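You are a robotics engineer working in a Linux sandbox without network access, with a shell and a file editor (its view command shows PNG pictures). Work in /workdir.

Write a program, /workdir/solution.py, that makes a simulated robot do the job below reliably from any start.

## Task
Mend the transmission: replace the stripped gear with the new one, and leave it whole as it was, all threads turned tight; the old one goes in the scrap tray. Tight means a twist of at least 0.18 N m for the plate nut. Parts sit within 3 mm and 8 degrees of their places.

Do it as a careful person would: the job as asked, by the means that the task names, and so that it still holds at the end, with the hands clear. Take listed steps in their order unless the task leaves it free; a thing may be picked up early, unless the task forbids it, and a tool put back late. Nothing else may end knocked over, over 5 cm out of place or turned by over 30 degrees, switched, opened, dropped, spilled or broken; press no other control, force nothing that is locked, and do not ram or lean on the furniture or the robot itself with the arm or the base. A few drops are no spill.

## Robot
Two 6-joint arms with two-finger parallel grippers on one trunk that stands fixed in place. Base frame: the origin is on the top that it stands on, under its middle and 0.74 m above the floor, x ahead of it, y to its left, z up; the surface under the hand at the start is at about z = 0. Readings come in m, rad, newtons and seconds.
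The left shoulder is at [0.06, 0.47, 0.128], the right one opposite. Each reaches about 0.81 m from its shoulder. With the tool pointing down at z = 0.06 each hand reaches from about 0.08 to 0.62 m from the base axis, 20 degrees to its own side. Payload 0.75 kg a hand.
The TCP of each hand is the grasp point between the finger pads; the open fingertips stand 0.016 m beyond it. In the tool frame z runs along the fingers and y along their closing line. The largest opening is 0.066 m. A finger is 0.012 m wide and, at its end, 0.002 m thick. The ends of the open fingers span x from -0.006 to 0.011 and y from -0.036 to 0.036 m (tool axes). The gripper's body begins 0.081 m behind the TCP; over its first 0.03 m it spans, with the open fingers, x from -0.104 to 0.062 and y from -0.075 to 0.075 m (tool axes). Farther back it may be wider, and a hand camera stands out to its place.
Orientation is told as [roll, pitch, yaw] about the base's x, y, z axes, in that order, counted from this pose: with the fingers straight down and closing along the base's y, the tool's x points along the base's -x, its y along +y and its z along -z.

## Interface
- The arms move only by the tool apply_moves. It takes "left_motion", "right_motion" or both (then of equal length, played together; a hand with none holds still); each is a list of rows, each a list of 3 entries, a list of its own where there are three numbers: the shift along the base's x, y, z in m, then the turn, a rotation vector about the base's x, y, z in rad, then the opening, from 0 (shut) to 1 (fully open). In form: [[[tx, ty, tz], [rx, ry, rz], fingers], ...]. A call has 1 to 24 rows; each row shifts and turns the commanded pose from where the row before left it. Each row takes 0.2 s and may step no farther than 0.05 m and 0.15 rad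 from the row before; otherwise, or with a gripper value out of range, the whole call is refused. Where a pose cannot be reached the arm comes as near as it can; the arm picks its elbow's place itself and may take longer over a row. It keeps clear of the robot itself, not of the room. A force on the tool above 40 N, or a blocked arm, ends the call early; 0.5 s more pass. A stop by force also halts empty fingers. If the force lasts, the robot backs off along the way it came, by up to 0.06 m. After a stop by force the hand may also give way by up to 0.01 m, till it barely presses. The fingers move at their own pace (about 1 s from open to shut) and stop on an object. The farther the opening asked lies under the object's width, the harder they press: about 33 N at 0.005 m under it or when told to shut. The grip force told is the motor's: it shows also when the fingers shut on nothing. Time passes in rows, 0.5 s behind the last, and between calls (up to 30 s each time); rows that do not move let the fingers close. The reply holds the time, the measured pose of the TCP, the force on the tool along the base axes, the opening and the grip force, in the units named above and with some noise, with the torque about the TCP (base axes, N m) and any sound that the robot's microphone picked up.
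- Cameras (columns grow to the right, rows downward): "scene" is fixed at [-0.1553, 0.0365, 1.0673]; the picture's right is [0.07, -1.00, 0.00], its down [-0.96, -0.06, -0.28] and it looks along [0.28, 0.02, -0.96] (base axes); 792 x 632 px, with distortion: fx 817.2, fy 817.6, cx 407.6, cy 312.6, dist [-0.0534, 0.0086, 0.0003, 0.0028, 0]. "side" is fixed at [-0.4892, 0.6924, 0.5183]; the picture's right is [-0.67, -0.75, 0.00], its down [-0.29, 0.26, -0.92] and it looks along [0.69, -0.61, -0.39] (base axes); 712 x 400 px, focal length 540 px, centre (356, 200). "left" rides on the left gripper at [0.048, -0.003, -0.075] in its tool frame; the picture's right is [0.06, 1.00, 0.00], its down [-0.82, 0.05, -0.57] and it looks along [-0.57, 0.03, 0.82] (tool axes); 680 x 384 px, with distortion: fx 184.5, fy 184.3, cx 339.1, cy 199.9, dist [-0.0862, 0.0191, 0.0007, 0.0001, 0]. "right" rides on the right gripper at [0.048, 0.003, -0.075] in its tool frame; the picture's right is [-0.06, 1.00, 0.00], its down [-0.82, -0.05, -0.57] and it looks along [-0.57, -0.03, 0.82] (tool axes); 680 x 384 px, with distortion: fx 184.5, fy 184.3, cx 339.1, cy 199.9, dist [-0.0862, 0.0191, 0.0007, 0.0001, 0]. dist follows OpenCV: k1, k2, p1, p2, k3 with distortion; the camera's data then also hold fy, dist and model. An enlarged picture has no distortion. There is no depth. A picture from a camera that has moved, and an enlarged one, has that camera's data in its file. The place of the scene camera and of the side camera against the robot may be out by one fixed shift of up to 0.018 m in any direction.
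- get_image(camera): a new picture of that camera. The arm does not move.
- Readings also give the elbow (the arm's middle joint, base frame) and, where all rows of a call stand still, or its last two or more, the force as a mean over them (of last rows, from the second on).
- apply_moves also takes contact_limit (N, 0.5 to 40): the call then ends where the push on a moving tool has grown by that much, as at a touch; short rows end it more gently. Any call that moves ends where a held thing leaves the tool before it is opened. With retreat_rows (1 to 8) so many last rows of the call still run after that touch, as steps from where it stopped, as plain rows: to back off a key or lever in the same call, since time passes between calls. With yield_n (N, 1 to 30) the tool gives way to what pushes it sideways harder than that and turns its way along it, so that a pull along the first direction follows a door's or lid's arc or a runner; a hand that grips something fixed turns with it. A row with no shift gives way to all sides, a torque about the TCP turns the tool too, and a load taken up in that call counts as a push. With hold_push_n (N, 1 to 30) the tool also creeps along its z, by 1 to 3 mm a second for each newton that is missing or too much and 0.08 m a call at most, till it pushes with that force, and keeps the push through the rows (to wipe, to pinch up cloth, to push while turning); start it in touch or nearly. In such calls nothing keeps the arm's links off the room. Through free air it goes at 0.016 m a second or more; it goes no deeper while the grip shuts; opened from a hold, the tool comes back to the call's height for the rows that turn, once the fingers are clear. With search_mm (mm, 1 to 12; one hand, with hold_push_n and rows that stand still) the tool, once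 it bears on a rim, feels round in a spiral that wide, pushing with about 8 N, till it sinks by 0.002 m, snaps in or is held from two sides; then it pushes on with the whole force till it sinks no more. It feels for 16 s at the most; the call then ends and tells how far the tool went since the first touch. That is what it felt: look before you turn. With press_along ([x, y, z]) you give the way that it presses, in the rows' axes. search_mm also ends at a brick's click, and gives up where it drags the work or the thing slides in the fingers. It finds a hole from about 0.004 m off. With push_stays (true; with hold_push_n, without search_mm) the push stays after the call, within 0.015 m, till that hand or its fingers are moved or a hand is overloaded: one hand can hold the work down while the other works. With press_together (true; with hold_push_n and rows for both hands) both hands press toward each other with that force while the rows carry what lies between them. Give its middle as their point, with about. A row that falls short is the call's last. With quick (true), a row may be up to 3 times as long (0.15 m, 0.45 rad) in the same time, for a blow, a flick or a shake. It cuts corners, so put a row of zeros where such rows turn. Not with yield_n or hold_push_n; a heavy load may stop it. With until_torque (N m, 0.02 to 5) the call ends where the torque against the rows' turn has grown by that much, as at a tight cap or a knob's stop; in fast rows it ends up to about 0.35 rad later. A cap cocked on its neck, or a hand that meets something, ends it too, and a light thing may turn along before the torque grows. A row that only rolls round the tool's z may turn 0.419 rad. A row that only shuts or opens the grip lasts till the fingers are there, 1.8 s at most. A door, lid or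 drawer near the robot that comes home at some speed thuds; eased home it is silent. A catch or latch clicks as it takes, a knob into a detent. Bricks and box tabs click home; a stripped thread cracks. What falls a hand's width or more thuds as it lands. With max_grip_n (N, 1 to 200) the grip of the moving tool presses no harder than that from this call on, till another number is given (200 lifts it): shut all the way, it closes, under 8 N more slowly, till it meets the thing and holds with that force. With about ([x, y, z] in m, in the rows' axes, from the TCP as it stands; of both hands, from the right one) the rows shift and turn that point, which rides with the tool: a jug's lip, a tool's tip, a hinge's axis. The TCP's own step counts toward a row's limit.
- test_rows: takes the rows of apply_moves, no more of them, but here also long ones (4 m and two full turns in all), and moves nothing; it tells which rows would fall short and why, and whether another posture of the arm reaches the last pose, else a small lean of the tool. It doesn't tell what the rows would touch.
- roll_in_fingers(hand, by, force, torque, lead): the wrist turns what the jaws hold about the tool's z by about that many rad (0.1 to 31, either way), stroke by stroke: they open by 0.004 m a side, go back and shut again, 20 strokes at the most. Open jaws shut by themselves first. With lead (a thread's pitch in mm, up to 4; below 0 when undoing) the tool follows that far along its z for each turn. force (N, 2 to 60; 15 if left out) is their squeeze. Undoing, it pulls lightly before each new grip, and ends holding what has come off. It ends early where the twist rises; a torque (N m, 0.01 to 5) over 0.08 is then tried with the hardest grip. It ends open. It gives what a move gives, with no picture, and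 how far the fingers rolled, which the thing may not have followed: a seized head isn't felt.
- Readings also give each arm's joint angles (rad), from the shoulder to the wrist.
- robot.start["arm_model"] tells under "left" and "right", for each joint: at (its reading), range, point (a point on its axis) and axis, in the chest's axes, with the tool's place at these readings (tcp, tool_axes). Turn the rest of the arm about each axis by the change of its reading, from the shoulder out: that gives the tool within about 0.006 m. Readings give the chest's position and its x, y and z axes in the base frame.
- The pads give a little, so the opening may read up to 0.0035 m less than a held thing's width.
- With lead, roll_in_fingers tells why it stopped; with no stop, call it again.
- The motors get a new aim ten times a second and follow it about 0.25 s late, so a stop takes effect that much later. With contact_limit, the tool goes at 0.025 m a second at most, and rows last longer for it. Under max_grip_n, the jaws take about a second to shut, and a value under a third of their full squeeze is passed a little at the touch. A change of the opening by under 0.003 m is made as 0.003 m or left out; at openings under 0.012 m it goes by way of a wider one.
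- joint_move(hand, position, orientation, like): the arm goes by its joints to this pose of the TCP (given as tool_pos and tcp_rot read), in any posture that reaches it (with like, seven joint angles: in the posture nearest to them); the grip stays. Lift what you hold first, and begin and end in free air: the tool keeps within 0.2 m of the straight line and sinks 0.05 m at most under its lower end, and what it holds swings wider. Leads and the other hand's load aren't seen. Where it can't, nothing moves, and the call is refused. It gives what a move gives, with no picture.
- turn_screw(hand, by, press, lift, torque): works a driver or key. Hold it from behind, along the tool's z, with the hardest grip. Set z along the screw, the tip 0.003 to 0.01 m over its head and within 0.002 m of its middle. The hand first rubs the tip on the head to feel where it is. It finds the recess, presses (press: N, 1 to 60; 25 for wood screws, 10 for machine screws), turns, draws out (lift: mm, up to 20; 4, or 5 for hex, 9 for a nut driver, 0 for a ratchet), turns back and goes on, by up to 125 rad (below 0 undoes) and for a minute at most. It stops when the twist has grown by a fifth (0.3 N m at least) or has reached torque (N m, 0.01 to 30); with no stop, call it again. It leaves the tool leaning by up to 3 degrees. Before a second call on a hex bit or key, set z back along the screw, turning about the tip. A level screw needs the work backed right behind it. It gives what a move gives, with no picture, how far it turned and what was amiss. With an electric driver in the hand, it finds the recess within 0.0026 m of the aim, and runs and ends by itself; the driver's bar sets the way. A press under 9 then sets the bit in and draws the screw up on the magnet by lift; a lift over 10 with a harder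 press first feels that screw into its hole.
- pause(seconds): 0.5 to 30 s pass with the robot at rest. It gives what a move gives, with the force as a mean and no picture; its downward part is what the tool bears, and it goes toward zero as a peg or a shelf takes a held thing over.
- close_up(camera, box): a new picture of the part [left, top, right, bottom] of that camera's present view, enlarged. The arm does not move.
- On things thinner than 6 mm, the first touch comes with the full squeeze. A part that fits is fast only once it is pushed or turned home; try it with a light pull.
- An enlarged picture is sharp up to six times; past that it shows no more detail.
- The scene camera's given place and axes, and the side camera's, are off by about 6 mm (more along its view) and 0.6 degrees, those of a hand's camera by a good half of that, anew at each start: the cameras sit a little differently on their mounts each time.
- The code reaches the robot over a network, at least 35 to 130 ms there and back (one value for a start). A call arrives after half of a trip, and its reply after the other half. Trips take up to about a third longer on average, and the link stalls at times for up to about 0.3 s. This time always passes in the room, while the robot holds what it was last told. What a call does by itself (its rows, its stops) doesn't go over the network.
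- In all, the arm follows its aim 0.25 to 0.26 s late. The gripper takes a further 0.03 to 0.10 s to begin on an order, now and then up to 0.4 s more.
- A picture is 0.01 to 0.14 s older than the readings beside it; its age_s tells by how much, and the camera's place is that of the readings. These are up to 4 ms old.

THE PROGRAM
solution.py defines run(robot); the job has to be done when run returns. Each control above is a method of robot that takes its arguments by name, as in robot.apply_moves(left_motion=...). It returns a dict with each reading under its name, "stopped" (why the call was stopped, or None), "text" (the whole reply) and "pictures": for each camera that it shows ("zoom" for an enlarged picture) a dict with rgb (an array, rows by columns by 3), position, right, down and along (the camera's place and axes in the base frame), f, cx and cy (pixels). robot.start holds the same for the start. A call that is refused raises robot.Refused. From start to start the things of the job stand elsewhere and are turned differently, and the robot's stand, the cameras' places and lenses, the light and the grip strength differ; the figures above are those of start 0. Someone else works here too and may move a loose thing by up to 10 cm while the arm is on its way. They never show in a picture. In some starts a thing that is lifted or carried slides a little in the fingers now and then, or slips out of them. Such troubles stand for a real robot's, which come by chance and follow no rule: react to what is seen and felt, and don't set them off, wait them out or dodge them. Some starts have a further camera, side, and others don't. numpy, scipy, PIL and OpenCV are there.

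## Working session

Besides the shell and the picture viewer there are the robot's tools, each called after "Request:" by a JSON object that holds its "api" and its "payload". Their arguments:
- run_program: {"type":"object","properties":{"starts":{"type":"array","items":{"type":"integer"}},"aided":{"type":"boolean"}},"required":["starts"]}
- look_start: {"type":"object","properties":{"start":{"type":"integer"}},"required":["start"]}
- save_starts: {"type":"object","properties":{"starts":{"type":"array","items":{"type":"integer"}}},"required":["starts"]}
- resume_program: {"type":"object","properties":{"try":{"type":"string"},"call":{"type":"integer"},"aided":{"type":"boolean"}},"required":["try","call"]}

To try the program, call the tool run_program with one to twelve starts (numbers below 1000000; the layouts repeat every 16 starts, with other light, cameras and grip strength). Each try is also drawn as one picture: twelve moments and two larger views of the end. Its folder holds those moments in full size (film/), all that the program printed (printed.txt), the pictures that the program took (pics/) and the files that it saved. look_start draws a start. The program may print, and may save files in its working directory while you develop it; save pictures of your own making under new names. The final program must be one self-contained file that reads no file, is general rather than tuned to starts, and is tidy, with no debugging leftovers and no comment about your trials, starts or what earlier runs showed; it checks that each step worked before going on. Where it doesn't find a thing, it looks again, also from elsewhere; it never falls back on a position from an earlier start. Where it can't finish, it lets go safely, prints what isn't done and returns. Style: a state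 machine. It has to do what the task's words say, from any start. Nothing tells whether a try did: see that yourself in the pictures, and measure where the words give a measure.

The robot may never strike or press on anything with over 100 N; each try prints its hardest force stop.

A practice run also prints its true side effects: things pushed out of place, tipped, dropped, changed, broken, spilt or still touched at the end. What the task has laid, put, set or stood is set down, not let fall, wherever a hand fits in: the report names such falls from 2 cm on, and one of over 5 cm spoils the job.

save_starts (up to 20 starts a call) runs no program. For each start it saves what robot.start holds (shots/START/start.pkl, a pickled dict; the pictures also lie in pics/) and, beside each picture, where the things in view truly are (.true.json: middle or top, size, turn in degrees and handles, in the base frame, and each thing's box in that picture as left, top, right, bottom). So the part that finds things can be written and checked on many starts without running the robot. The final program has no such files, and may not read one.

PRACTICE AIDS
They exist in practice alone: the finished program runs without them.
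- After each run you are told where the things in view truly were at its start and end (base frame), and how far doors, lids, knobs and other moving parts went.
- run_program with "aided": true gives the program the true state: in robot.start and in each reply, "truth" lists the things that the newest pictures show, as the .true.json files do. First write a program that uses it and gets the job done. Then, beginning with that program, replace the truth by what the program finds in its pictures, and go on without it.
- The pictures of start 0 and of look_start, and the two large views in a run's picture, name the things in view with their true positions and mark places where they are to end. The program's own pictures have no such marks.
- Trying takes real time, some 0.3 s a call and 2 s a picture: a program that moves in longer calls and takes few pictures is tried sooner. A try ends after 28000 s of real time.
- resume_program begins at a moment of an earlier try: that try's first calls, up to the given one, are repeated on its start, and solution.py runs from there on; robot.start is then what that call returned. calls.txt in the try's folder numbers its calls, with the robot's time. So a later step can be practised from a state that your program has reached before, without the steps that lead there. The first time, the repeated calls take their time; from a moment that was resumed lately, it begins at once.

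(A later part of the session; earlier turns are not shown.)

```bash
cd /workdir; ls; ls src runs; wc -l src/*.py; cat src/a_vision.py
```

```text
pics
runs
shots
solution.py
src
start0
runs:
002_start11
002_start4
003_start5
004_start0
004_start9
005_start1
006_start1
006_start2
007_start1
007_start2
008_start1
008_start2
009_start1
010_start1

src:
a_vision.py
b_arm.py
dev.py
exp2.py
exp3.py
exp4.py
exp5.py
exp_base.py
fit1.py
fit2.py
fit3.py
kin0.py
kin1.py
kin2.py
plot.py
run5a.py
run5b.py
sheet.py
vis0.py
  287 src/a_vision.py
  192 src/b_arm.py
   32 src/dev.py
  104 src/exp2.py
   50 src/exp3.py
   70 src/exp4.py
   89 src/exp5.py
   36 src/exp_base.py
   25 src/fit1.py
   58 src/fit2.py
   52 src/fit3.py
   33 src/kin0.py
   35 src/kin1.py
   16 src/kin2.py
   23 src/plot.py
   11 src/run5a.py
   17 src/run5b.py
   17 src/sheet.py
   89 src/vis0.py
 1236 total
import re

import cv2
import numpy as np
from scipy.spatial.transform import Rotation

MM, DEG = 1e-3, np.pi / 180
EX, EY, EZ = np.eye(3)


# --------------------------------------------------------------------------- poses

def frame(p=(0, 0, 0), R=np.eye(3)):
    T = np.eye(4)
    T[:3, :3], T[:3, 3] = R, p
    return T


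def rot(w):
    return Rotation.from_rotvec(w).as_matrix()


def rotvec(R):
    return Rotation.from_matrix(R[:3, :3]).as_rotvec()


def upright(p, yaw=0.0):
    return frame(p, rot(yaw * EZ))


def yaw_of(T):
    return np.arctan2(T[1, 0], T[0, 0])


def inv(T):
    return frame(-T[:3, :3].T @ T[:3, 3], T[:3, :3].T)


def apply(T, points):
    return np.asarray(points, float) @ T[:3, :3].T + T[:3, 3]


def nudge(T, x):
    """T turned by x[:3] and shifted by x[3:] in its own axes."""
    return T @ frame(x[3:], rot(x[:3]))


def between(A, B):
    """The nudge that takes A to B."""
    D = inv(A) @ B
    return np.r_[rotvec(D), D[:3, 3]]


def shifted(T, d):
    return frame(T[:3, 3] + d, T[:3, :3])


def adjoint(T):
    """Maps a small nudge of the frame T into the axes and origin that T is given in."""
    R = T[:3, :3]
    return np.block([[R, np.zeros((3, 3))], [np.cross(T[:3, 3], R.T).T, R]])


def wrap(a, period=2 * np.pi):
    return (a + period / 2) % period - period / 2


def spread(turn, shift):
    """A pose covariance from standard deviations in degrees and millimetres."""
    return np.diag(np.r_[np.ones(3) * turn * DEG, np.ones(3) * shift * MM] ** 2)


# --------------------------------------------------------------------------- pictures

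BLUE, RED, GREEN, YELLOW, LIGHT, DARK, ANY = range(7)


def channels(rgb):
    """How blue, red, green, yellow, light and dark each pixel is."""
    r, g, b = np.moveaxis(np.maximum(rgb, 0), -1, 0)
    total = r + g + b + 30
    light = np.log(total) / 3
    return np.stack([1.5 * (b - r) / total, 1.5 * (r - np.maximum(g, b)) / total,
                     3 * (g - np.maximum(r, b)) / total, 2.5 * (np.minimum(r, g) - b) / total,
                     light, -light], -1)


class View:
    """A picture with its camera. Points are given in the camera's axes."""

    def __init__(self, picture):
        self.rgb = picture["rgb"].astype(np.float32)
        self.size = np.array(self.rgb.shape[1::-1])
        u, _, vt = np.linalg.svd(np.array([picture[k] for k in ("right", "down", "along")]).T)
        self.told = frame(picture["position"], u @ vt)
        self.pose = self.told
        self.f = np.array([picture["f"], picture.get("fy", picture["f"])])
        self.centre = np.array([picture["cx"], picture["cy"]]) - 0.5
        self.dist = picture.get("dist")
        self.covered = np.zeros(self.rgb.shape[:2], np.uint8)

    def project(self, Q):
        xy = Q[..., :2] / np.maximum(Q[..., 2:], 1e-3)
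        if self.dist is not None:
            k1, k2, p1, p2, k3 = self.dist
            x, y = xy[..., 0], xy[..., 1]
            r2 = x * x + y * y
            bent = np.minimum(r2, 9.0)
            xy = xy * (1 + bent * (k1 + bent * (k2 + bent * k3)))[..., None] + np.stack(
                [2 * p1 * x * y + p2 * (r2 + 2 * x * x), p1 * (r2 + 2 * y * y) + 2 * p2 * x * y], -1)
        return xy * self.f + self.centre

    def pixel(self, points):
        return self.project(apply(inv(self.pose), points))

    def sample(self, uv, image=None, how=cv2.INTER_CUBIC):
        uv = uv.astype(np.float32)
        return cv2.remap(self.rgb if image is None else image, uv[..., 0], uv[..., 1], how,
                         borderMode=cv2.BORDER_REPLICATE)

    def shows(self, uv, margin=3):
        inside = ((uv > margin) & (uv < self.size - 1 - margin)).all(-1)
        u, v = np.moveaxis(uv.clip(0, self.size - 1).round().astype(int), -1, 0)
        return inside & (self.covered[v, u] == 0)

    def cover(self, Q, grow=3):
        """Marks the hull of these points as hidden."""
        hull = cv2.convexHull(self.project(Q[Q[:, 2] > 0.005]).clip(-2e4, 2e4).astype(np.int32))
        cv2.fillConvexPoly(self.covered, hull, 1)
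        cv2.polylines(self.covered, [hull], True, 1, 2 * grow + 1)


# --------------------------------------------------------------------------- edge models
# An edge model has a row for each point on an edge: the point, the edge's direction, a
# direction toward the edge's inner side, and the channel that is higher on that side.

def line(a, b, inward, channel, n):
    a, b = np.array(a, float), np.array(b, float)
    t = (np.arange(n)[:, None] + 0.5) / n
    return np.c_[a + t * (b - a), np.tile(np.r_[(b - a) / np.linalg.norm(b - a), inward, channel], (n, 1))]


def circle(centre, r, channel, n=32, side=1, arc=(0, 2 * np.pi)):
    a = arc[0] + (np.arange(n) + 0.5) / n * (arc[1] - arc[0])
    out = np.c_[np.cos(a), np.sin(a), 0 * a]
    return np.c_[centre + r * out, np.cross(EZ, out), -side * out, np.full(n, channel)]


def polygon(corners, channel, n, side=1):
    """The outline of a level polygon whose corners run anticlockwise."""
    return np.vstack([line(a + 0.12 * (b - a), b - 0.12 * (b - a),
                           side * np.cross(EZ, b - a) / np.linalg.norm(b - a), channel, n)
                      for a, b in zip(corners, np.roll(corners, -1, 0))])


def ring(centre, r, n, phase=0.0):
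    a = phase + np.arange(n) * 2 * np.pi / n
    return centre + np.c_[r * np.cos(a), r * np.sin(a), 0 * a]


def moved(T, edges):
    R = T[:3, :3].T
    return np.c_[apply(T, edges[:, :3]), edges[:, 3:6] @ R, edges[:, 6:9] @ R, edges[:, 9]]


def unhidden(edges, eye, posts=(), boxes=()):
    """The edges not hidden by upright cylinders (x, y, r, foot, top) or boxes (low, high)."""
    P = edges[:, :3]
    d = eye - P + 1e-9
    hidden = np.zeros(len(P), bool)
    for x, y, r, foot, top in posts:
        t0, t1 = ((foot - P[:, 2]) / d[:, 2]).clip(0.002), (top - P[:, 2]) / d[:, 2]
        q = P[:, :2] - [x, y]
        t = (-(q * d[:, :2]).sum(1) / (d[:, :2] ** 2).sum(1)).clip(t0, np.maximum(t0, t1))
        hidden |= (t1 > t0) & (np.linalg.norm(q + t[:, None] * d[:, :2], axis=1) < r)
    for low, high in boxes:
        a, b = (low - P) / d, (high - P) / d
        hidden |= np.maximum(np.minimum(a, b).max(1), 0.003) < np.maximum(a, b).min(1)
    return edges[~hidden]


def in_picture(view, pose, edges):
    """Pixels of the edge points, with their directions and outward normals in the picture."""
    Q = moved(pose, edges)
    uv = view.project(Q[:, :3])
    along = view.project(Q[:, :3] + 1e-4 * Q[:, 3:6]) - uv
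    along /= np.linalg.norm(along, axis=1, keepdims=True) + 1e-12
    normal = np.c_[-along[:, 1], along[:, 0]]
    inward = view.project(Q[:, :3] + 1e-4 * Q[:, 6:9]) - uv
    return uv, along, -normal * np.sign((normal * inward).sum(1) + 1e-12)[:, None]


def find_edges(view, uv, along, normal, channel, reach):
    """For each point, how far along its normal the picture shows that kind of edge (or NaN)."""
    s = np.arange(-np.ceil(reach) - 2, np.ceil(reach) + 2.01, 0.5)
    across = uv[:, None] + s[None, :, None] * normal[:, None]
    profile = sum(view.sample(across + k * along[:, None]) for k in (-1, 0, 1)) / 3
    slope = np.linalg.norm(profile[:, 2:] - profile[:, :-2], axis=2)[:, 2:-2]
    level = channels(profile)
    step = level[:, :-6] - level[:, 6:]
    step = np.concatenate([step, np.abs(step).max(-1, keepdims=True)], -1)
    step = np.take_along_axis(step, channel[:, None, None], 2)[..., 0]
    s = s[3:-3]
    peak = np.zeros(slope.shape, bool)
    peak[:, 1:-1] = (slope[:, 1:-1] >= slope[:, :-2]) & (slope[:, 1:-1] > slope[:, 2:])
    score = np.where(peak & (step > 0.035), np.sqrt(step.clip(0, 0.25) * slope), 0)
    score = score * np.exp(-0.5 * (s / reach) ** 2)
    i, k = np.arange(len(uv)), score.argmax(1).clip(1, len(s) - 2)
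    a, b, c = slope[i, k - 1], slope[i, k], slope[i, k + 1]
    return np.where(score[i, k] > 0, s[k] + 0.25 * (a - c) / np.minimum(a - 2 * b + c, -1e-6), np.nan)


class Fit:
    """A model's pose in a camera's axes, refined on the picture's edges from a first guess.

    model(eye) gives the edges that show from the point eye. The prior is a pose and its
    covariance. Afterwards share tells what part of the edges was found where it should be,
    and info how well the picture alone fixes the pose.
    """

    def __init__(self, view, model, prior, cov, guess=None, reaches=(6, 4, 3, 2, 2), noise=1.0):
        self.view, self.pose = view, prior if guess is None else guess
        self.share, self.count, self.info = 0.0, 0, np.zeros((6, 6))
        stiffness = np.linalg.inv(cov)
        for reach in reaches:
            edges = model(inv(self.pose)[:3, 3])
            uv, along, normal = in_picture(view, self.pose, edges)
            seen = view.shows(uv)
            self.edges = edges = edges[seen]
            if len(edges) < 8:
                self.share, self.count = 0.0, 0
                break
            offset = find_edges(view, uv[seen], along[seen], normal[seen], edges[:, 9].astype(int), reach)
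            ok = ~np.isnan(offset)
            P, n = edges[ok, :3], normal[seen][ok]
            target = uv[seen][ok] + offset[ok, None] * n
            for _ in range(3):
                Q = apply(self.pose, P)
                miss = ((view.project(Q) - target) * n).sum(1)
                g = np.c_[n * view.f, -(n * view.f * Q[:, :2]).sum(1) / Q[:, 2]] / Q[:, 2:] @ self.pose[:3, :3]
                J = np.c_[np.cross(P, g), g]
                weight = (1 + (miss / (0.35 * reach)) ** 2) ** -2 / noise ** 2
                self.info = J.T @ (weight[:, None] * J)
                pull = J.T @ (weight * miss) + stiffness @ between(prior, self.pose)
                self.pose = nudge(self.pose, -np.linalg.solve(self.info + stiffness, pull))
            self.good = np.zeros(len(edges), bool)
            self.good[ok] = np.abs(miss) < 0.35 * reaches[-1]
            self.count = int(self.good.sum())
            self.share = self.count / len(edges)
        off = between(prior, self.pose)
        self.strain = off @ stiffness @ off
        self.cov = np.linalg.inv(self.info + stiffness)


def rough_pose(view, model, prior, cov, rng):
    """A pose drawn from a wide prior and narrowed down until the model's contrasts show."""
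    maps = channels(cv2.GaussianBlur(view.rgb, (0, 0), 1.0))
    mean, shape = np.zeros(6), cov
    for _ in range(12):
        pose = nudge(prior, mean)
        edges = model(inv(pose)[:3, 3])
        edges = edges[edges[:, 9] != ANY]
        edges = edges[::max(1, len(edges) // 160)]
        normal, channel = in_picture(view, pose, edges)[2], edges[:, 9].astype(int)
        x = rng.multivariate_normal(mean, shape, 400, method="cholesky")
        points = np.einsum("kij,nj->kni", rot(x[:, :3]), edges[:, :3]) + x[:, None, 3:]
        uv = view.project(apply(prior, points))
        gap = np.clip(0.6 * np.median(((uv - uv.mean(0)) * normal).sum(-1).std(0)), 1.5, 12)
        inner, outer = (maps[p[..., 1], p[..., 0], channel] for p in (
            (uv + k * gap * normal).clip(0, view.size - 1).round().astype(int) for k in (-1, 1)))
        score = ((inner - outer).clip(-0.05, 0.25) * view.shows(uv)).sum(1)
        best = x[np.argsort(-score)[:30]]
        mean, shape = best.mean(0), 0.75 * np.cov(best.T) + 0.25 * shape
    return nudge(prior, mean)


def search_fit(view, model, prior, cov, enough, tries=6, **options):
    """The best of several fits: from the prior itself, then from rough searches round it."""
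    rng = np.random.default_rng(0)
    best = Fit(view, model, prior, cov, **options)
    for _ in range(tries):
        if best.share >= enough:
            break
        fit = Fit(view, model, prior, cov, rough_pose(view, model, prior, cov, rng), **options)
        if fit.count - fit.strain > best.count - best.strain:
            best = fit
    return best
```

```bash
cd /workdir; cat src/b_arm.py src/dev.py
```

```text
# --------------------------------------------------------------------------- arms

TOOL_DOWN = np.diag([-1.0, 1, -1])
JOINTS = [0, 1, 3, 4, 5, 6]
FULL_OPENING = 0.066
SLACK = np.array([0.12, 0.7, 0.5, 0.18, 0.22, 0.16]) * DEG  # lead that overcomes each joint's friction
STIFFNESS = np.array([480.0, 480, 480, 80, 80, 80])         # N m per rad of lead


class Trouble(Exception):
    """A step did not go as it should."""


def tool(p, yaw):
    return frame(p, rot(yaw * EZ) @ TOOL_DOWN)


def heading(T):
    return yaw_of(T[:3, :3] @ TOOL_DOWN)


class Arm:
    """One arm, steered joint by joint so that its friction can be led.

    Its poses are true ones: the readings corrected by joint offsets and a shift of the
    base, which a Kalman filter learns from the hand camera's pictures.
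    """

    def __init__(self, robot, side):
        self.robot, self.side, self.reply = robot, side, robot.start
        model, chest = robot.start["arm_model"][side], np.array(robot.start["chest position"])
        self.zero, self.limits, self.points, axes = (
            np.array(model[key])[JOINTS] for key in ("at", "range", "point", "axis"))
        self.points = self.points + chest
        self.axes = axes / np.linalg.norm(axes, axis=1, keepdims=True)
        self.home = frame(model["tcp"] + chest, Rotation.from_matrix(np.transpose(model["tool_axes"])).as_matrix())
        self.offsets, self.base = np.zeros(6), np.eye(4)
        self.cov = np.diag(np.r_[np.full(6, 2.0 * DEG), 1.5 * DEG, 8 * MM, 8 * MM, 1.5 * MM] ** 2)
        self.sag, self.slack = np.array([0, -0.7, -0.5, 0, 0, 0]) * DEG, SLACK.copy()
        self.opening, self.q = FULL_OPENING, self.zero
        self.take_reply(robot.start)
        self.command = self.reading()

    def __getitem__(self, name):
        return self.reply[f"{self.side}_{name}"]

    def reading(self):
        return frame(self["tool_pos"], Rotation.from_euler("xyz", self["tcp_rot"]).as_matrix() @ TOOL_DOWN)

    def take_reply(self, reply):
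        self.reply, before = reply, self.q
        q = np.array(self["joint angles"])[JOINTS]
        T, J = self.chain(q)
        J = J[3:]
        self.q = q + J.T @ np.linalg.solve(J @ J.T + 0.09 * np.eye(3), between(T, self.reading())[3:])
        self.cov[:6, :6] += np.diag((0.012 * np.abs(self.q - before).clip(0, 0.5) + 0.01 * DEG) ** 2)

    # ----- kinematics

    def chain(self, q):
        """The tool's pose at these joint angles, and the Jacobian in the tool's axes."""
        G, axes, points = np.eye(4), [], []
        for axis, point, R in zip(self.axes, self.points, rot(self.axes * (q - self.zero)[:, None])):
            axes.append(G[:3, :3] @ axis)
            points.append(apply(G, point))
            G = G @ frame(point - R @ point, R)
        T = G @ self.home
        return T, np.c_[axes @ T[:3, :3], np.cross(axes, T[:3, 3] - points) @ T[:3, :3]].T

    def pose_at(self, q):
        return self.base @ self.chain(q + self.offsets)[0]

    @property
    def pose(self):
        return self.pose_at(self.q)

    def solve(self, T, q=None):
        """The joint angles for a true pose, nearest to q or else with the elbow up; None if out of reach."""
        goal, fresh = inv(self.base) @ T, q is None
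        if fresh:
            ahead, aim = self.home[:2, 3] - self.points[0, :2], goal[:2, 3] - self.points[0, :2]
            swing = wrap(np.arctan2(*aim[::-1]) - np.arctan2(*ahead[::-1])) * self.axes[0, 2]
            q = np.array([self.zero[0] + swing, 0.3, 1.6, 0, 1.25, 0]) - self.offsets
            q[5] += wrap(heading(goal) - heading(self.chain(q + self.offsets)[0])) * np.sign(self.axes[5, 2])
        for _ in range(25):
            now, J = self.chain(q + self.offsets)
            miss = between(now, goal)
            if np.abs(miss).max() < 1e-6:
                if fresh:
                    q[5] = wrap(q[5])
                room = np.minimum(q - self.limits[:, 0], self.limits[:, 1] - q)
                return q if room.min() > 0.04 and room[2] > 0.12 else None
            step = np.linalg.solve(J.T @ J + 1e-7 * np.eye(6), J.T @ miss)
            q = q + step * min(1, 0.3 / np.abs(step).max())
        return None

    # ----- calibration

    def sensitivity(self):
        """How the tool's true pose changes with the filter's state."""
        T, J = self.chain(self.q + self.offsets)
        return np.c_[J, adjoint(inv(T))[:, 2:]]

    def learn(self, H, spread_before, change, spread_after):
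        """Takes in a measurement that moved a quantity H @ state and narrowed its spread."""
        gain = self.cov @ H.T @ np.linalg.inv(spread_before)
        x = gain @ change
        self.offsets, self.base = self.offsets + x[:6], nudge(self.base, np.r_[0, 0, x[6:]])
        self.cov = self.cov - gain @ (spread_before - spread_after) @ gain.T

    # ----- motion

    def play(self, joint_rows, openings=None, **options):
        """Sends these joint aims as rows; tells whether they all ran."""
        rows = []
        for q, self.opening in zip(joint_rows, openings or [self.opening] * len(joint_rows)):
            T = self.chain(q)[0]
            rows.append([(T[:3, 3] - self.command[:3, 3]).tolist(),
                         rotvec(T[:3, :3] @ self.command[:3, :3].T).tolist(), float(self.opening / FULL_OPENING)])
            self.command = T
        quick = any(np.linalg.norm(shift) > 0.049 or np.linalg.norm(turn) > 0.147 for shift, turn, _ in rows)
        if quick:
            options["quick"] = True
        while rows:
            self.take_reply(self.robot.apply_moves(**{f"{self.side}_motion": rows[:24]}, **options))
            rows = rows[24:]
            if self.reply["stopped"] or "short" in self.reply["text"]:
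                self.command = self.chain(self.q + self.sag)[0]
                return False
        return True

    def path(self, goal, pace):
        """Joint angles along the straight way to a pose, at most pace metres apart."""
        end = self.solve(goal)
        if end is None:
            raise Trouble(f"the {self.side} arm cannot reach {goal[:3, 3].round(3)}")
        start, roll = self.pose, np.r_[np.zeros(5), end[5] - self.q[5]]
        x = between(start, self.pose_at(end - roll))
        n = int(max(np.linalg.norm(x[3:]) / pace, np.linalg.norm(x[:3]) / 0.1, abs(roll[5]) / 0.3)) + 1
        q, way = self.q, [self.q]
        for t in np.arange(1, n + 1) / n:
            q = self.solve(nudge(start, t * x), q)
            if q is None:
                q = self.q + t * (end - roll - self.q)
            way.append(q + t * roll)
        return np.array(way)

    def move(self, goal, pace=0.035, free=True, push=0.0):
        """Goes straight to a pose. In free air the joints' lead is learnt; push adds a downward force."""
        way = self.path(goal, pace)
        T, J = self.chain(way[-1] + self.offsets)
        lever = np.maximum(np.linalg.norm(J[3:], axis=0), 0.05)
        travel = np.ptp(way, axis=0) * lever
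        far = travel.max() > 0.03
        moving = travel > np.array([0.9, 0.9, 0.9, 0, 0, 0.3]) * MM
        if not far:
            # Stiff joints with little to do stay as they are; the wrist makes up for them.
            weighted = J / np.array([DEG, DEG, DEG, 0.3 * MM, 0.3 * MM, MM])[:, None]
            change = np.where(moving, 0, way[0] - way[-1])
            change[moving] = -np.linalg.lstsq(weighted[:, moving], weighted @ change, rcond=None)[0]
            way = way + np.linspace(0, 1, len(way))[:, None] * change
            moving &= np.abs(way[-1] - way[0]) * lever > 0.15 * MM
        direction = np.sign(np.diff(way, axis=0)) * moving
        load = J[3:].T @ T[2, :3] * -push / STIFFNESS
        ramp = np.linspace(0, 1, len(way))[1:, None]
        done = self.play(way[1:] + self.sag + self.slack * direction + ramp * load)
        if free and done:
            short = ((way[-1] - self.q) * moving).clip(-0.02, 0.02)
            self.sag = self.sag + (0.8 if far else 0.5) * short
            if not far:
                self.slack = (self.slack + 0.25 * short * direction[-1]).clip(0.5 * SLACK, 1.8 * SLACK)
        return done

    def miss(self, goal):
        """How far the tool is from a pose: sideways, in height and in angle."""
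        T = self.pose
        d = T[:3, 3] - goal[:3, 3]
        return np.hypot(*d[:2]), abs(d[2]), np.linalg.norm(between(goal, T)[:3])

    def settle(self, goal, sideways=0.7 * MM, height=1.5 * MM, angle=0.8 * DEG, tries=8):
        for _ in range(tries):
            if np.all(np.less(self.miss(goal), (sideways, height, angle))):
                return True
            self.move(goal)
        return False

    def set_fingers(self, opening, **options):
        """Lets the joints rest, then opens or shuts the fingers."""
        rest = self.q + self.sag
        self.play([rest] * 4, [self.opening] * 2 + [np.clip(opening, 0, FULL_OPENING)] * 2, **options)


# ---- development hooks
import pickle, time, os, sys
LOG = open('log.txt', 'w', buffering=1)
DATA = []
np.set_printoptions(suppress=True, linewidth=200)
def say(*a): print(*a, file=LOG)
class Spy:
    def __init__(s, robot): s._r = robot; s.arms = {}; s.n0 = 0
    def __getattr__(s, k):
        f = getattr(s._r, k)
        if not callable(f) or k == 'Refused': return f
        def g(**a):
            o = f(**a); s.last = (k, a)
            return o
        return g
def where():
    f = sys._getframe(2); names = []
    while f and len(names) < 4:
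        if f.f_code.co_name not in ('play', 'run', '<module>', 'logged'): names.append('%s:%d' % (f.f_code.co_name, f.f_lineno) if len(names) == 9 else f.f_code.co_name)
        if f.f_code.co_name == 'run': break
        f = f.f_back
    return '<'.join(names)
_take = Arm.take_reply
def logged(s, o):
    _take(s, o); T = s.pose
    ex = [l for l in o['text'].split('\n') if not l.startswith(('left_', 'right_', 'chest', 'time', 'left joints allow', 'right joints allow'))]
    lag = (s.command[:3, 3] - s['tool_pos']) * 1e3 if hasattr(s, 'command') else np.zeros(3)
    say(s.robot._n, s.side[0], where(), 't%.0f' % o['time_s'], (T[:3, 3] * 1e3).round(1), np.r_[Rotation.from_matrix(T[:3, :3] @ TOOL_DOWN).as_euler('xyz')[:2] / DEG, heading(T) / DEG].round(1),
        'lag', lag.round(1), 'F', s['contact_force'], 'Mz', s['moment'][2], 'w', s['width'], s['finger_force'], ex or '')
Arm.take_reply = logged
```

```bash
cd /workdir; cat src/exp5.py src/run5a.py src/run5b.py src/sheet.py
```

```text
RIG=upright([.14,.06,0])
def finger_edges(w,x0=.0025):
    E=[]
    for s in(-1,1):
        A=np.array([x0+.005,s*(w/2-.0001),.016]);B=A-[.01,0,0];C=A+[0,s*.0016,0]
        d1=np.array([.192,s*.466,-1]);d2=np.array([-.354,s*.099,-1])
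        E+=[line(A-[.001,0,0],B+[.001,0,0],[0,s,0],DARK,16),line(C+d1*.001,C+d1*.018,[-1,0,0],DARK,20),line(B+d2*.001,B+d2*.018,[0,s,0],DARK,20)]
    return np.vstack(E)
def finger_hull(w,s,x0=.0025):
    A=np.array([x0+.005,s*w/2,.016]);B=A-[.01,0,0];C=A+[0,s*.002,0]
    return np.array([A,B,C,C+.08*np.array([.192,s*.466,-1]),B+.08*np.array([-.354,0,-1]),B+.08*np.array([-.354,s*.466,-1])])
STATE=dict(keeper=1,pulley=1,nut1=1,nut_1=1,plate=1)
def rig0(eye):
    E=[line([-.0368,-.1,.0645],[-.0368,.1,.0645],EX,BLUE,50)];posts=[];boxes=[]
    if STATE['plate']:
        E+=[line([.022,-.1,.117],[.022,.1,.117],-EX,BLUE,60),line([-.022,-.1,.117],[-.022,.1,.117],EX,LIGHT,60),circle([0,.0138,.1175],.0142,BLUE,side=-1),circle([0,.0138,.1175],.0118,RED)]
        E+=[line([-.022,s*.1,.117],[.022,s*.1,.117],-s*EY,BLUE,14) for s in(-1,1)];boxes=[(np.array([-.0215,-.0995,.108]),np.array([.0215,.0995,.1165]))];posts+=[(0,-.024,.006,.117,.148)]
        if not STATE['pulley']:E+=[circle([0,-.0242,.1175],.0142,BLUE,side=-1),circle([0,-.0242,.1175],.0118,RED)]
    else:
        E+=[line([.0368,-.1,.0645],[.0368,.1,.0645],-EX,BLUE,50),line([-.0342,-.06,.0668],[-.0342,.0002,.0668],-EX,BLUE,20),line([-.026,-.06,.0668],[-.026,.0002,.0668],EX,BLUE,20)]
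        posts+=[(0,.0138,.027,.07,.083),(0,-.024,.023,.084,.096),(0,-.024,.007,.07,.148),(0,.086,.007,.066,.127),(0,-.086,.007,.066,.127)]
    if STATE['pulley']:E+=[circle([0,-.0242,.1353],.0212,RED)];posts+=[(0,-.024,.0205,.117,.1345)]
    if STATE['keeper']:E+=[circle([0,-.0242,.151],.011,GREEN,12,arc=(-1.1,1.1))];posts+=[(0,-.024,.010,.135,.150)]
    for s in(-1,1):
        E+=[line([-.036,s*.1012,.066],[.036,s*.1012,.066],-s*EY,BLUE,20)]
        if STATE['nut1' if s>0 else 'nut_1']:E+=[circle([0,s*.086,.1373],.00307,DARK,10)];posts+=[(0,s*.086,.013,.117,.136)]
    return unhidden(np.vstack(E),eye,posts,boxes)
MOUNT={'left':frame([.048,-.0028,-.0745],rot([-0.4899,-0.461,1.4595])),'right':frame([.048,.0028,-.0745],rot([-0.4689,-0.4972,1.5745]))}
WIDE=[120,0,560,248];NEAR=[240,100,440,213];MID=[200,40,480,198]
class H(Arm):
    def begin(s,p,yaw):
        s.mount=MOUNT[s.side];s.command=tool(p,yaw);s.take_reply(s.robot.joint_move(hand=s.side,position=p,orientation=[0,0,yaw]))
    def shot(s,box,tag=''):
        p=s.robot.close_up(camera=s.side,box=box)['pictures']['zoom'];v=View(p);v.pose=s.pose@s.mount
        for k in(-1,1): v.cover(apply(inv(s.mount),finger_hull(s['width'],k)),6)
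        DATA.append(dict(tag=tag,side=s.side,pic=p,true=s.pose,read=s.reading(),mount=s.mount,w=s['width'],q=s.q,state=dict(STATE),n=s.robot._n));return v
    def fingers(s):
        v=s.shot([250,120,430,222],'finger');v.covered[:]=0;f=search_fit(v,lambda e:finger_edges(s['width']),inv(s.mount),adjoint(s.mount)@spread(.25,3.5)@adjoint(s.mount).T,.8)
        s.mount=inv(f.pose);say('fingers',f.share,between(MOUNT[s.side],s.mount).round(4))
    def look(s,tag='rig',box=WIDE):
        v=s.shot(box,tag);A=-adjoint(inv(RIG)@s.pose);Hm=A@s.sensitivity();B=adjoint(inv(RIG)@v.pose);S=Hm@s.cov@Hm.T+B@spread(.08,.15)@B.T;prior=inv(v.pose)@RIG
        f=search_fit(v,rig0,prior,S,.7,8);T=s.pose
        if f.share>.45: s.learn(Hm,S,between(prior,f.pose),f.cov)
        DATA[-1]['fit']=RIG@inv(f.pose)
        say('  look',tag,round(f.share,2),f.count,'strain',round(f.strain,1),'moved',((s.pose-T)[:3,3]*1e3).round(1),(between(T,s.pose)[:3]/DEG).round(2),(s.offsets/DEG).round(2),(s.base[:3,3]*1e3).round(1))
def szoom(robot,cam,p,h,tag=''):
    v=View(PICS[cam]);u=v.pixel(np.array(p));r=h*v.f[0]/np.linalg.norm(p-v.pose[:3,3]);W,Hh=v.size
    z=robot.close_up(camera=cam,box=[int(max(0,u[0]-r)),int(max(0,u[1]-r*Hh/W)),int(min(W,u[0]+r)),int(min(Hh,u[1]+r*Hh/W))])['pictures']['zoom']
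    DATA.append(dict(tag=tag,side=cam,pic=z,n=robot._n))
def reach(h,name,y,ztip,width,yaw,hover):
    say('=====',name);P=np.array([.14,y,ztip+.016]);h.opening=min(.066,width+.014)
    h.move(tool([.14,y,hover],yaw));h.move(tool([.14,y,hover],yaw));h.look(name+' above');h.shot([240,60,440,173],name+' above zoom')
    h.settle(tool([.14,y,hover],yaw),.0015,.005,.02);h.move(tool(P+[0,0,.012],yaw),.008);h.look(name+' near');h.move(tool(P+[0,0,.005],yaw),.004);h.settle(tool(P,yaw));h.shot(NEAR,name+' at');return P
def carry(h,name,y,zfoot,yaw,lift,park,parkyaw=None):
    G=h.pose;h.shot(NEAR,name+' gripped');szoom(h.robot,'scene',G[:3,3],.06,name+' gripped')
    h.move(shifted(G,.008*EZ),.003,free=False,push=-8 if name=='keeper' else 0)
    STATE[name]=0
    h.move(tool([.14,y,G[2,3]+.022],yaw),.004,free=False)
    h.move(tool([.14,y,lift],yaw),.005);h.shot(NEAR,name+' held');h.shot(WIDE,name+' held wide');szoom(h.robot,'scene',G[:3,3],.06,name+' off')
    parkyaw=yaw if parkyaw is None else parkyaw;z=G[2,3]-zfoot
    if name=='old': h.move(tool([.2,y-.03,lift],yaw));h.move(tool([.225,-.1,lift],parkyaw));z+=.004
    if name=='plate': h.move(tool([.14,-.02,lift+.01],yaw))
    h.move(tool([*park,lift],parkyaw));h.move(tool([*park,z+.015],parkyaw),.02);h.settle(tool([*park,z+.006],parkyaw),.002,.002)
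    h.move(tool([*park,z-.002],parkyaw),.002,free=False);h['contact_force'][2]<7 and h.move(tool([*park,z-.004],parkyaw),.002,free=False);h.set_fingers(h['width']+.014)
    h.shot(NEAR,name+' laid');h.move(shifted(h.pose,.04*EZ),.012);h.shot([240,60,440,173],name+' lying');h.move(tool([*park,.18],parkyaw));h.shot(WIDE,name+' lying wide')
def take(h,name,y,zfoot,ztip,width,yaw,hover,lift,park,parkyaw=None):
    reach(h,name,y,ztip,width,yaw,hover);h.set_fingers(0);carry(h,name,y,zfoot,yaw,lift,park,parkyaw)
def unscrew(h,name,y,yaw0,yaw1,park,parkyaw):
    P=reach(h,name,y,.125,.022,yaw0,.19);stroke=yaw1-yaw0;turned=0
    print(name,h.robot.test_rows(**{h.side+'_motion':[[[0,0,0],[0,0,stroke/12],.5]]*12})['text'])
    for i in range(16):
        h.set_fingers(0);q=h.q;z0=h.pose[2,3];n=int(stroke/.4)+1;sg=np.sign(h.axes[5,2])
        J=h.chain(q)[1];up=np.linalg.solve(J,np.r_[0,0,0,h.chain(q)[0][2,:3]])
        h.play([q+h.sag+np.r_[0,0,0,0,0,sg*stroke*k/n]+up*.001*stroke*k/n/6.28+.5*h.slack*np.sign(up)*[0,1,1,0,1,0] for k in range(1,n+1)]);turned+=stroke
        z1=h.pose[2,3];say('turned',turned,'rise',(z1-z0)*1e3)
        if turned>25:
            h.move(shifted(h.pose,.005*EZ),.003,free=False);say('pull',(h.pose[2,3]-z1)*1e3);szoom(h.robot,'scene',P,.04,name+' pulled')
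            if h.pose[2,3]-z1>.003: break
        h.set_fingers(.036);G=P+[0,0,.001*turned/6.28];h.move(tool(G,yaw0));h.settle(tool(G,yaw0),.001,.002,.03)
    carry(h,name,y,.117+.001*turned/6.28+.005,yaw1,.185,park,parkyaw)
def save(robot,L,R):
    pickle.dump([{k:v for k,v in a.__dict__.items() if k!='robot'} for a in(L,R)]+[STATE,PICS],open('state%d.pkl'%robot._n,'wb'));print('saved',robot._n)
def load(robot,f):
    l,r,st,p=pickle.load(open(f,'rb'));STATE.update(st);PICS.update(p);out=[]
    for d in(l,r): a=H.__new__(H);a.__dict__.update(d);a.robot=robot;out.append(a)
    return out
PICS={};LS=tool([.1,.27,.25],-90*DEG);RS=tool([.1,-.27,.25],90*DEG)
def survey(h,poses,tag):
    for p,yaw in poses: h.move(tool(p,yaw*DEG));h.move(tool(p,yaw*DEG));h.look(tag);h.shot(MID,tag+' mid')
def run(robot):
    PICS.update(robot.start['pictures']);L,R=H(robot,'left'),H(robot,'right');D=DEG
    try:
        R.begin([.1,-.27,.25],90*D);L.begin([.17,.1,.22],0);L.fingers()
        survey(L,[([.17,.1,.21],0),([.14,.1,.2],-60),([.12,.1,.2],-130),([.12,.08,.2],-90)],'survey')
        unscrew(L,'nut1',.146,-200*D,60*D,[.02,.15],-90*D);L.move(LS);save(robot,L,R)
        R.opening=.066;R.move(tool([.17,-.02,.21],0));R.fingers();survey(R,[([.17,-.02,.21],0),([.14,-.02,.2],60),([.12,0,.2],130),([.12,0,.2],90)],'survey')
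        take(R,'keeper',.0358,.136,.139,.022,90*D,.195,.185,[-.01,-.27])
        take(R,'pulley',.0358,.117,.119,.042,90*D,.19,.18,[-.01,-.21]);save(robot,L,R)
        unscrew(R,'nut_1',-.026,-75*D,135*D,[.05,-.29],90*D);save(robot,L,R)
    finally: pickle.dump(DATA,open('data.pkl','wb'))
def run(robot):
    L,R=load(robot,'/workdir/runs/009_start1/state264.pkl');D=DEG
    try:
        R.opening=.066;survey(R,[([.14,.0,.19],90),([.14,.03,.17],60)],'bare plate')
        take(R,'plate',.06,.108,.106,.046,90*D,.175,.168,[.115,-.21]);save(robot,L,R)
        R.opening=.066;survey(R,[([.14,.0,.19],90),([.16,.02,.18],30),([.17,.02,.18],0),([.12,.02,.18],130),([.14,.036,.175],-60)],'open')
        for c in('scene','side'): szoom(robot,c,np.array([.14,.06,.1]),.07,'open')
        take(R,'spacer',.0358,.097,.098,.021,90*D,.18,.175,[.05,-.23])
        take(R,'output',.0358,.084,.085,.045,90*D,.18,.175,[-.01,-.14]);save(robot,L,R)
        R.move(RS);L.opening=.066;survey(L,[([.14,.1,.19],-90),([.16,.08,.18],-30),([.17,.07,.18],0),([.12,.08,.18],-130),([.14,.074,.17],-90)],'half')
        take(L,'pinion',.0738,.083,.092,.030,-90*D,.17,.17,[.03,.22]);L.move(LS);save(robot,L,R)
        R.move(tool([.14,0,.17],0));take(R,'old',.0738,.070,.072,.053,-60*D,.15,.15,[.225,-.22],0);R.move(RS);save(robot,L,R)
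        L.opening=.066;survey(L,[([.14,.1,.19],-90),([.16,.08,.18],-30),([.17,.07,.18],0),([.12,.08,.18],-130),([.14,.074,.17],-90),([.14,.074,.14],-90),([.14,.074,.11],-90)],'empty')
        L.move(tool([.14,.074,.18],-90*D))
        for c in('scene','side'): szoom(robot,c,np.array([.14,.06,.1]),.07,'empty')
        save(robot,L,R)
    finally: pickle.dump(DATA,open('data.pkl','wb'))
import sys
from PIL import Image, ImageDraw
def sheet(files,out,cols=2,w=None,label=True):
    ims=[Image.open(f).convert('RGB') for f in files]
    if w: ims=[i.resize((w,int(i.height*w/i.width)),Image.LANCZOS) for i in ims]
    W=max(i.width for i in ims);rows=[ims[i:i+cols] for i in range(0,len(ims),cols)]
    H=[max(i.height for i in r) for r in rows]
    S=Image.new('RGB',(W*cols,sum(H)));y=0;k=0
    for r,h in zip(rows,H):
        for j,i in enumerate(r):
            S.paste(i,(j*W,y))
            if label: ImageDraw.Draw(S).text((j*W+3,y+2),files[k].split('/')[-1][:-4],fill=(255,255,0))
            k+=1
        y+=h
    S.save(out)
if __name__=='__main__':
    sheet(sys.argv[4:],sys.argv[1],int(sys.argv[2]),int(sys.argv[3]) or None)
```

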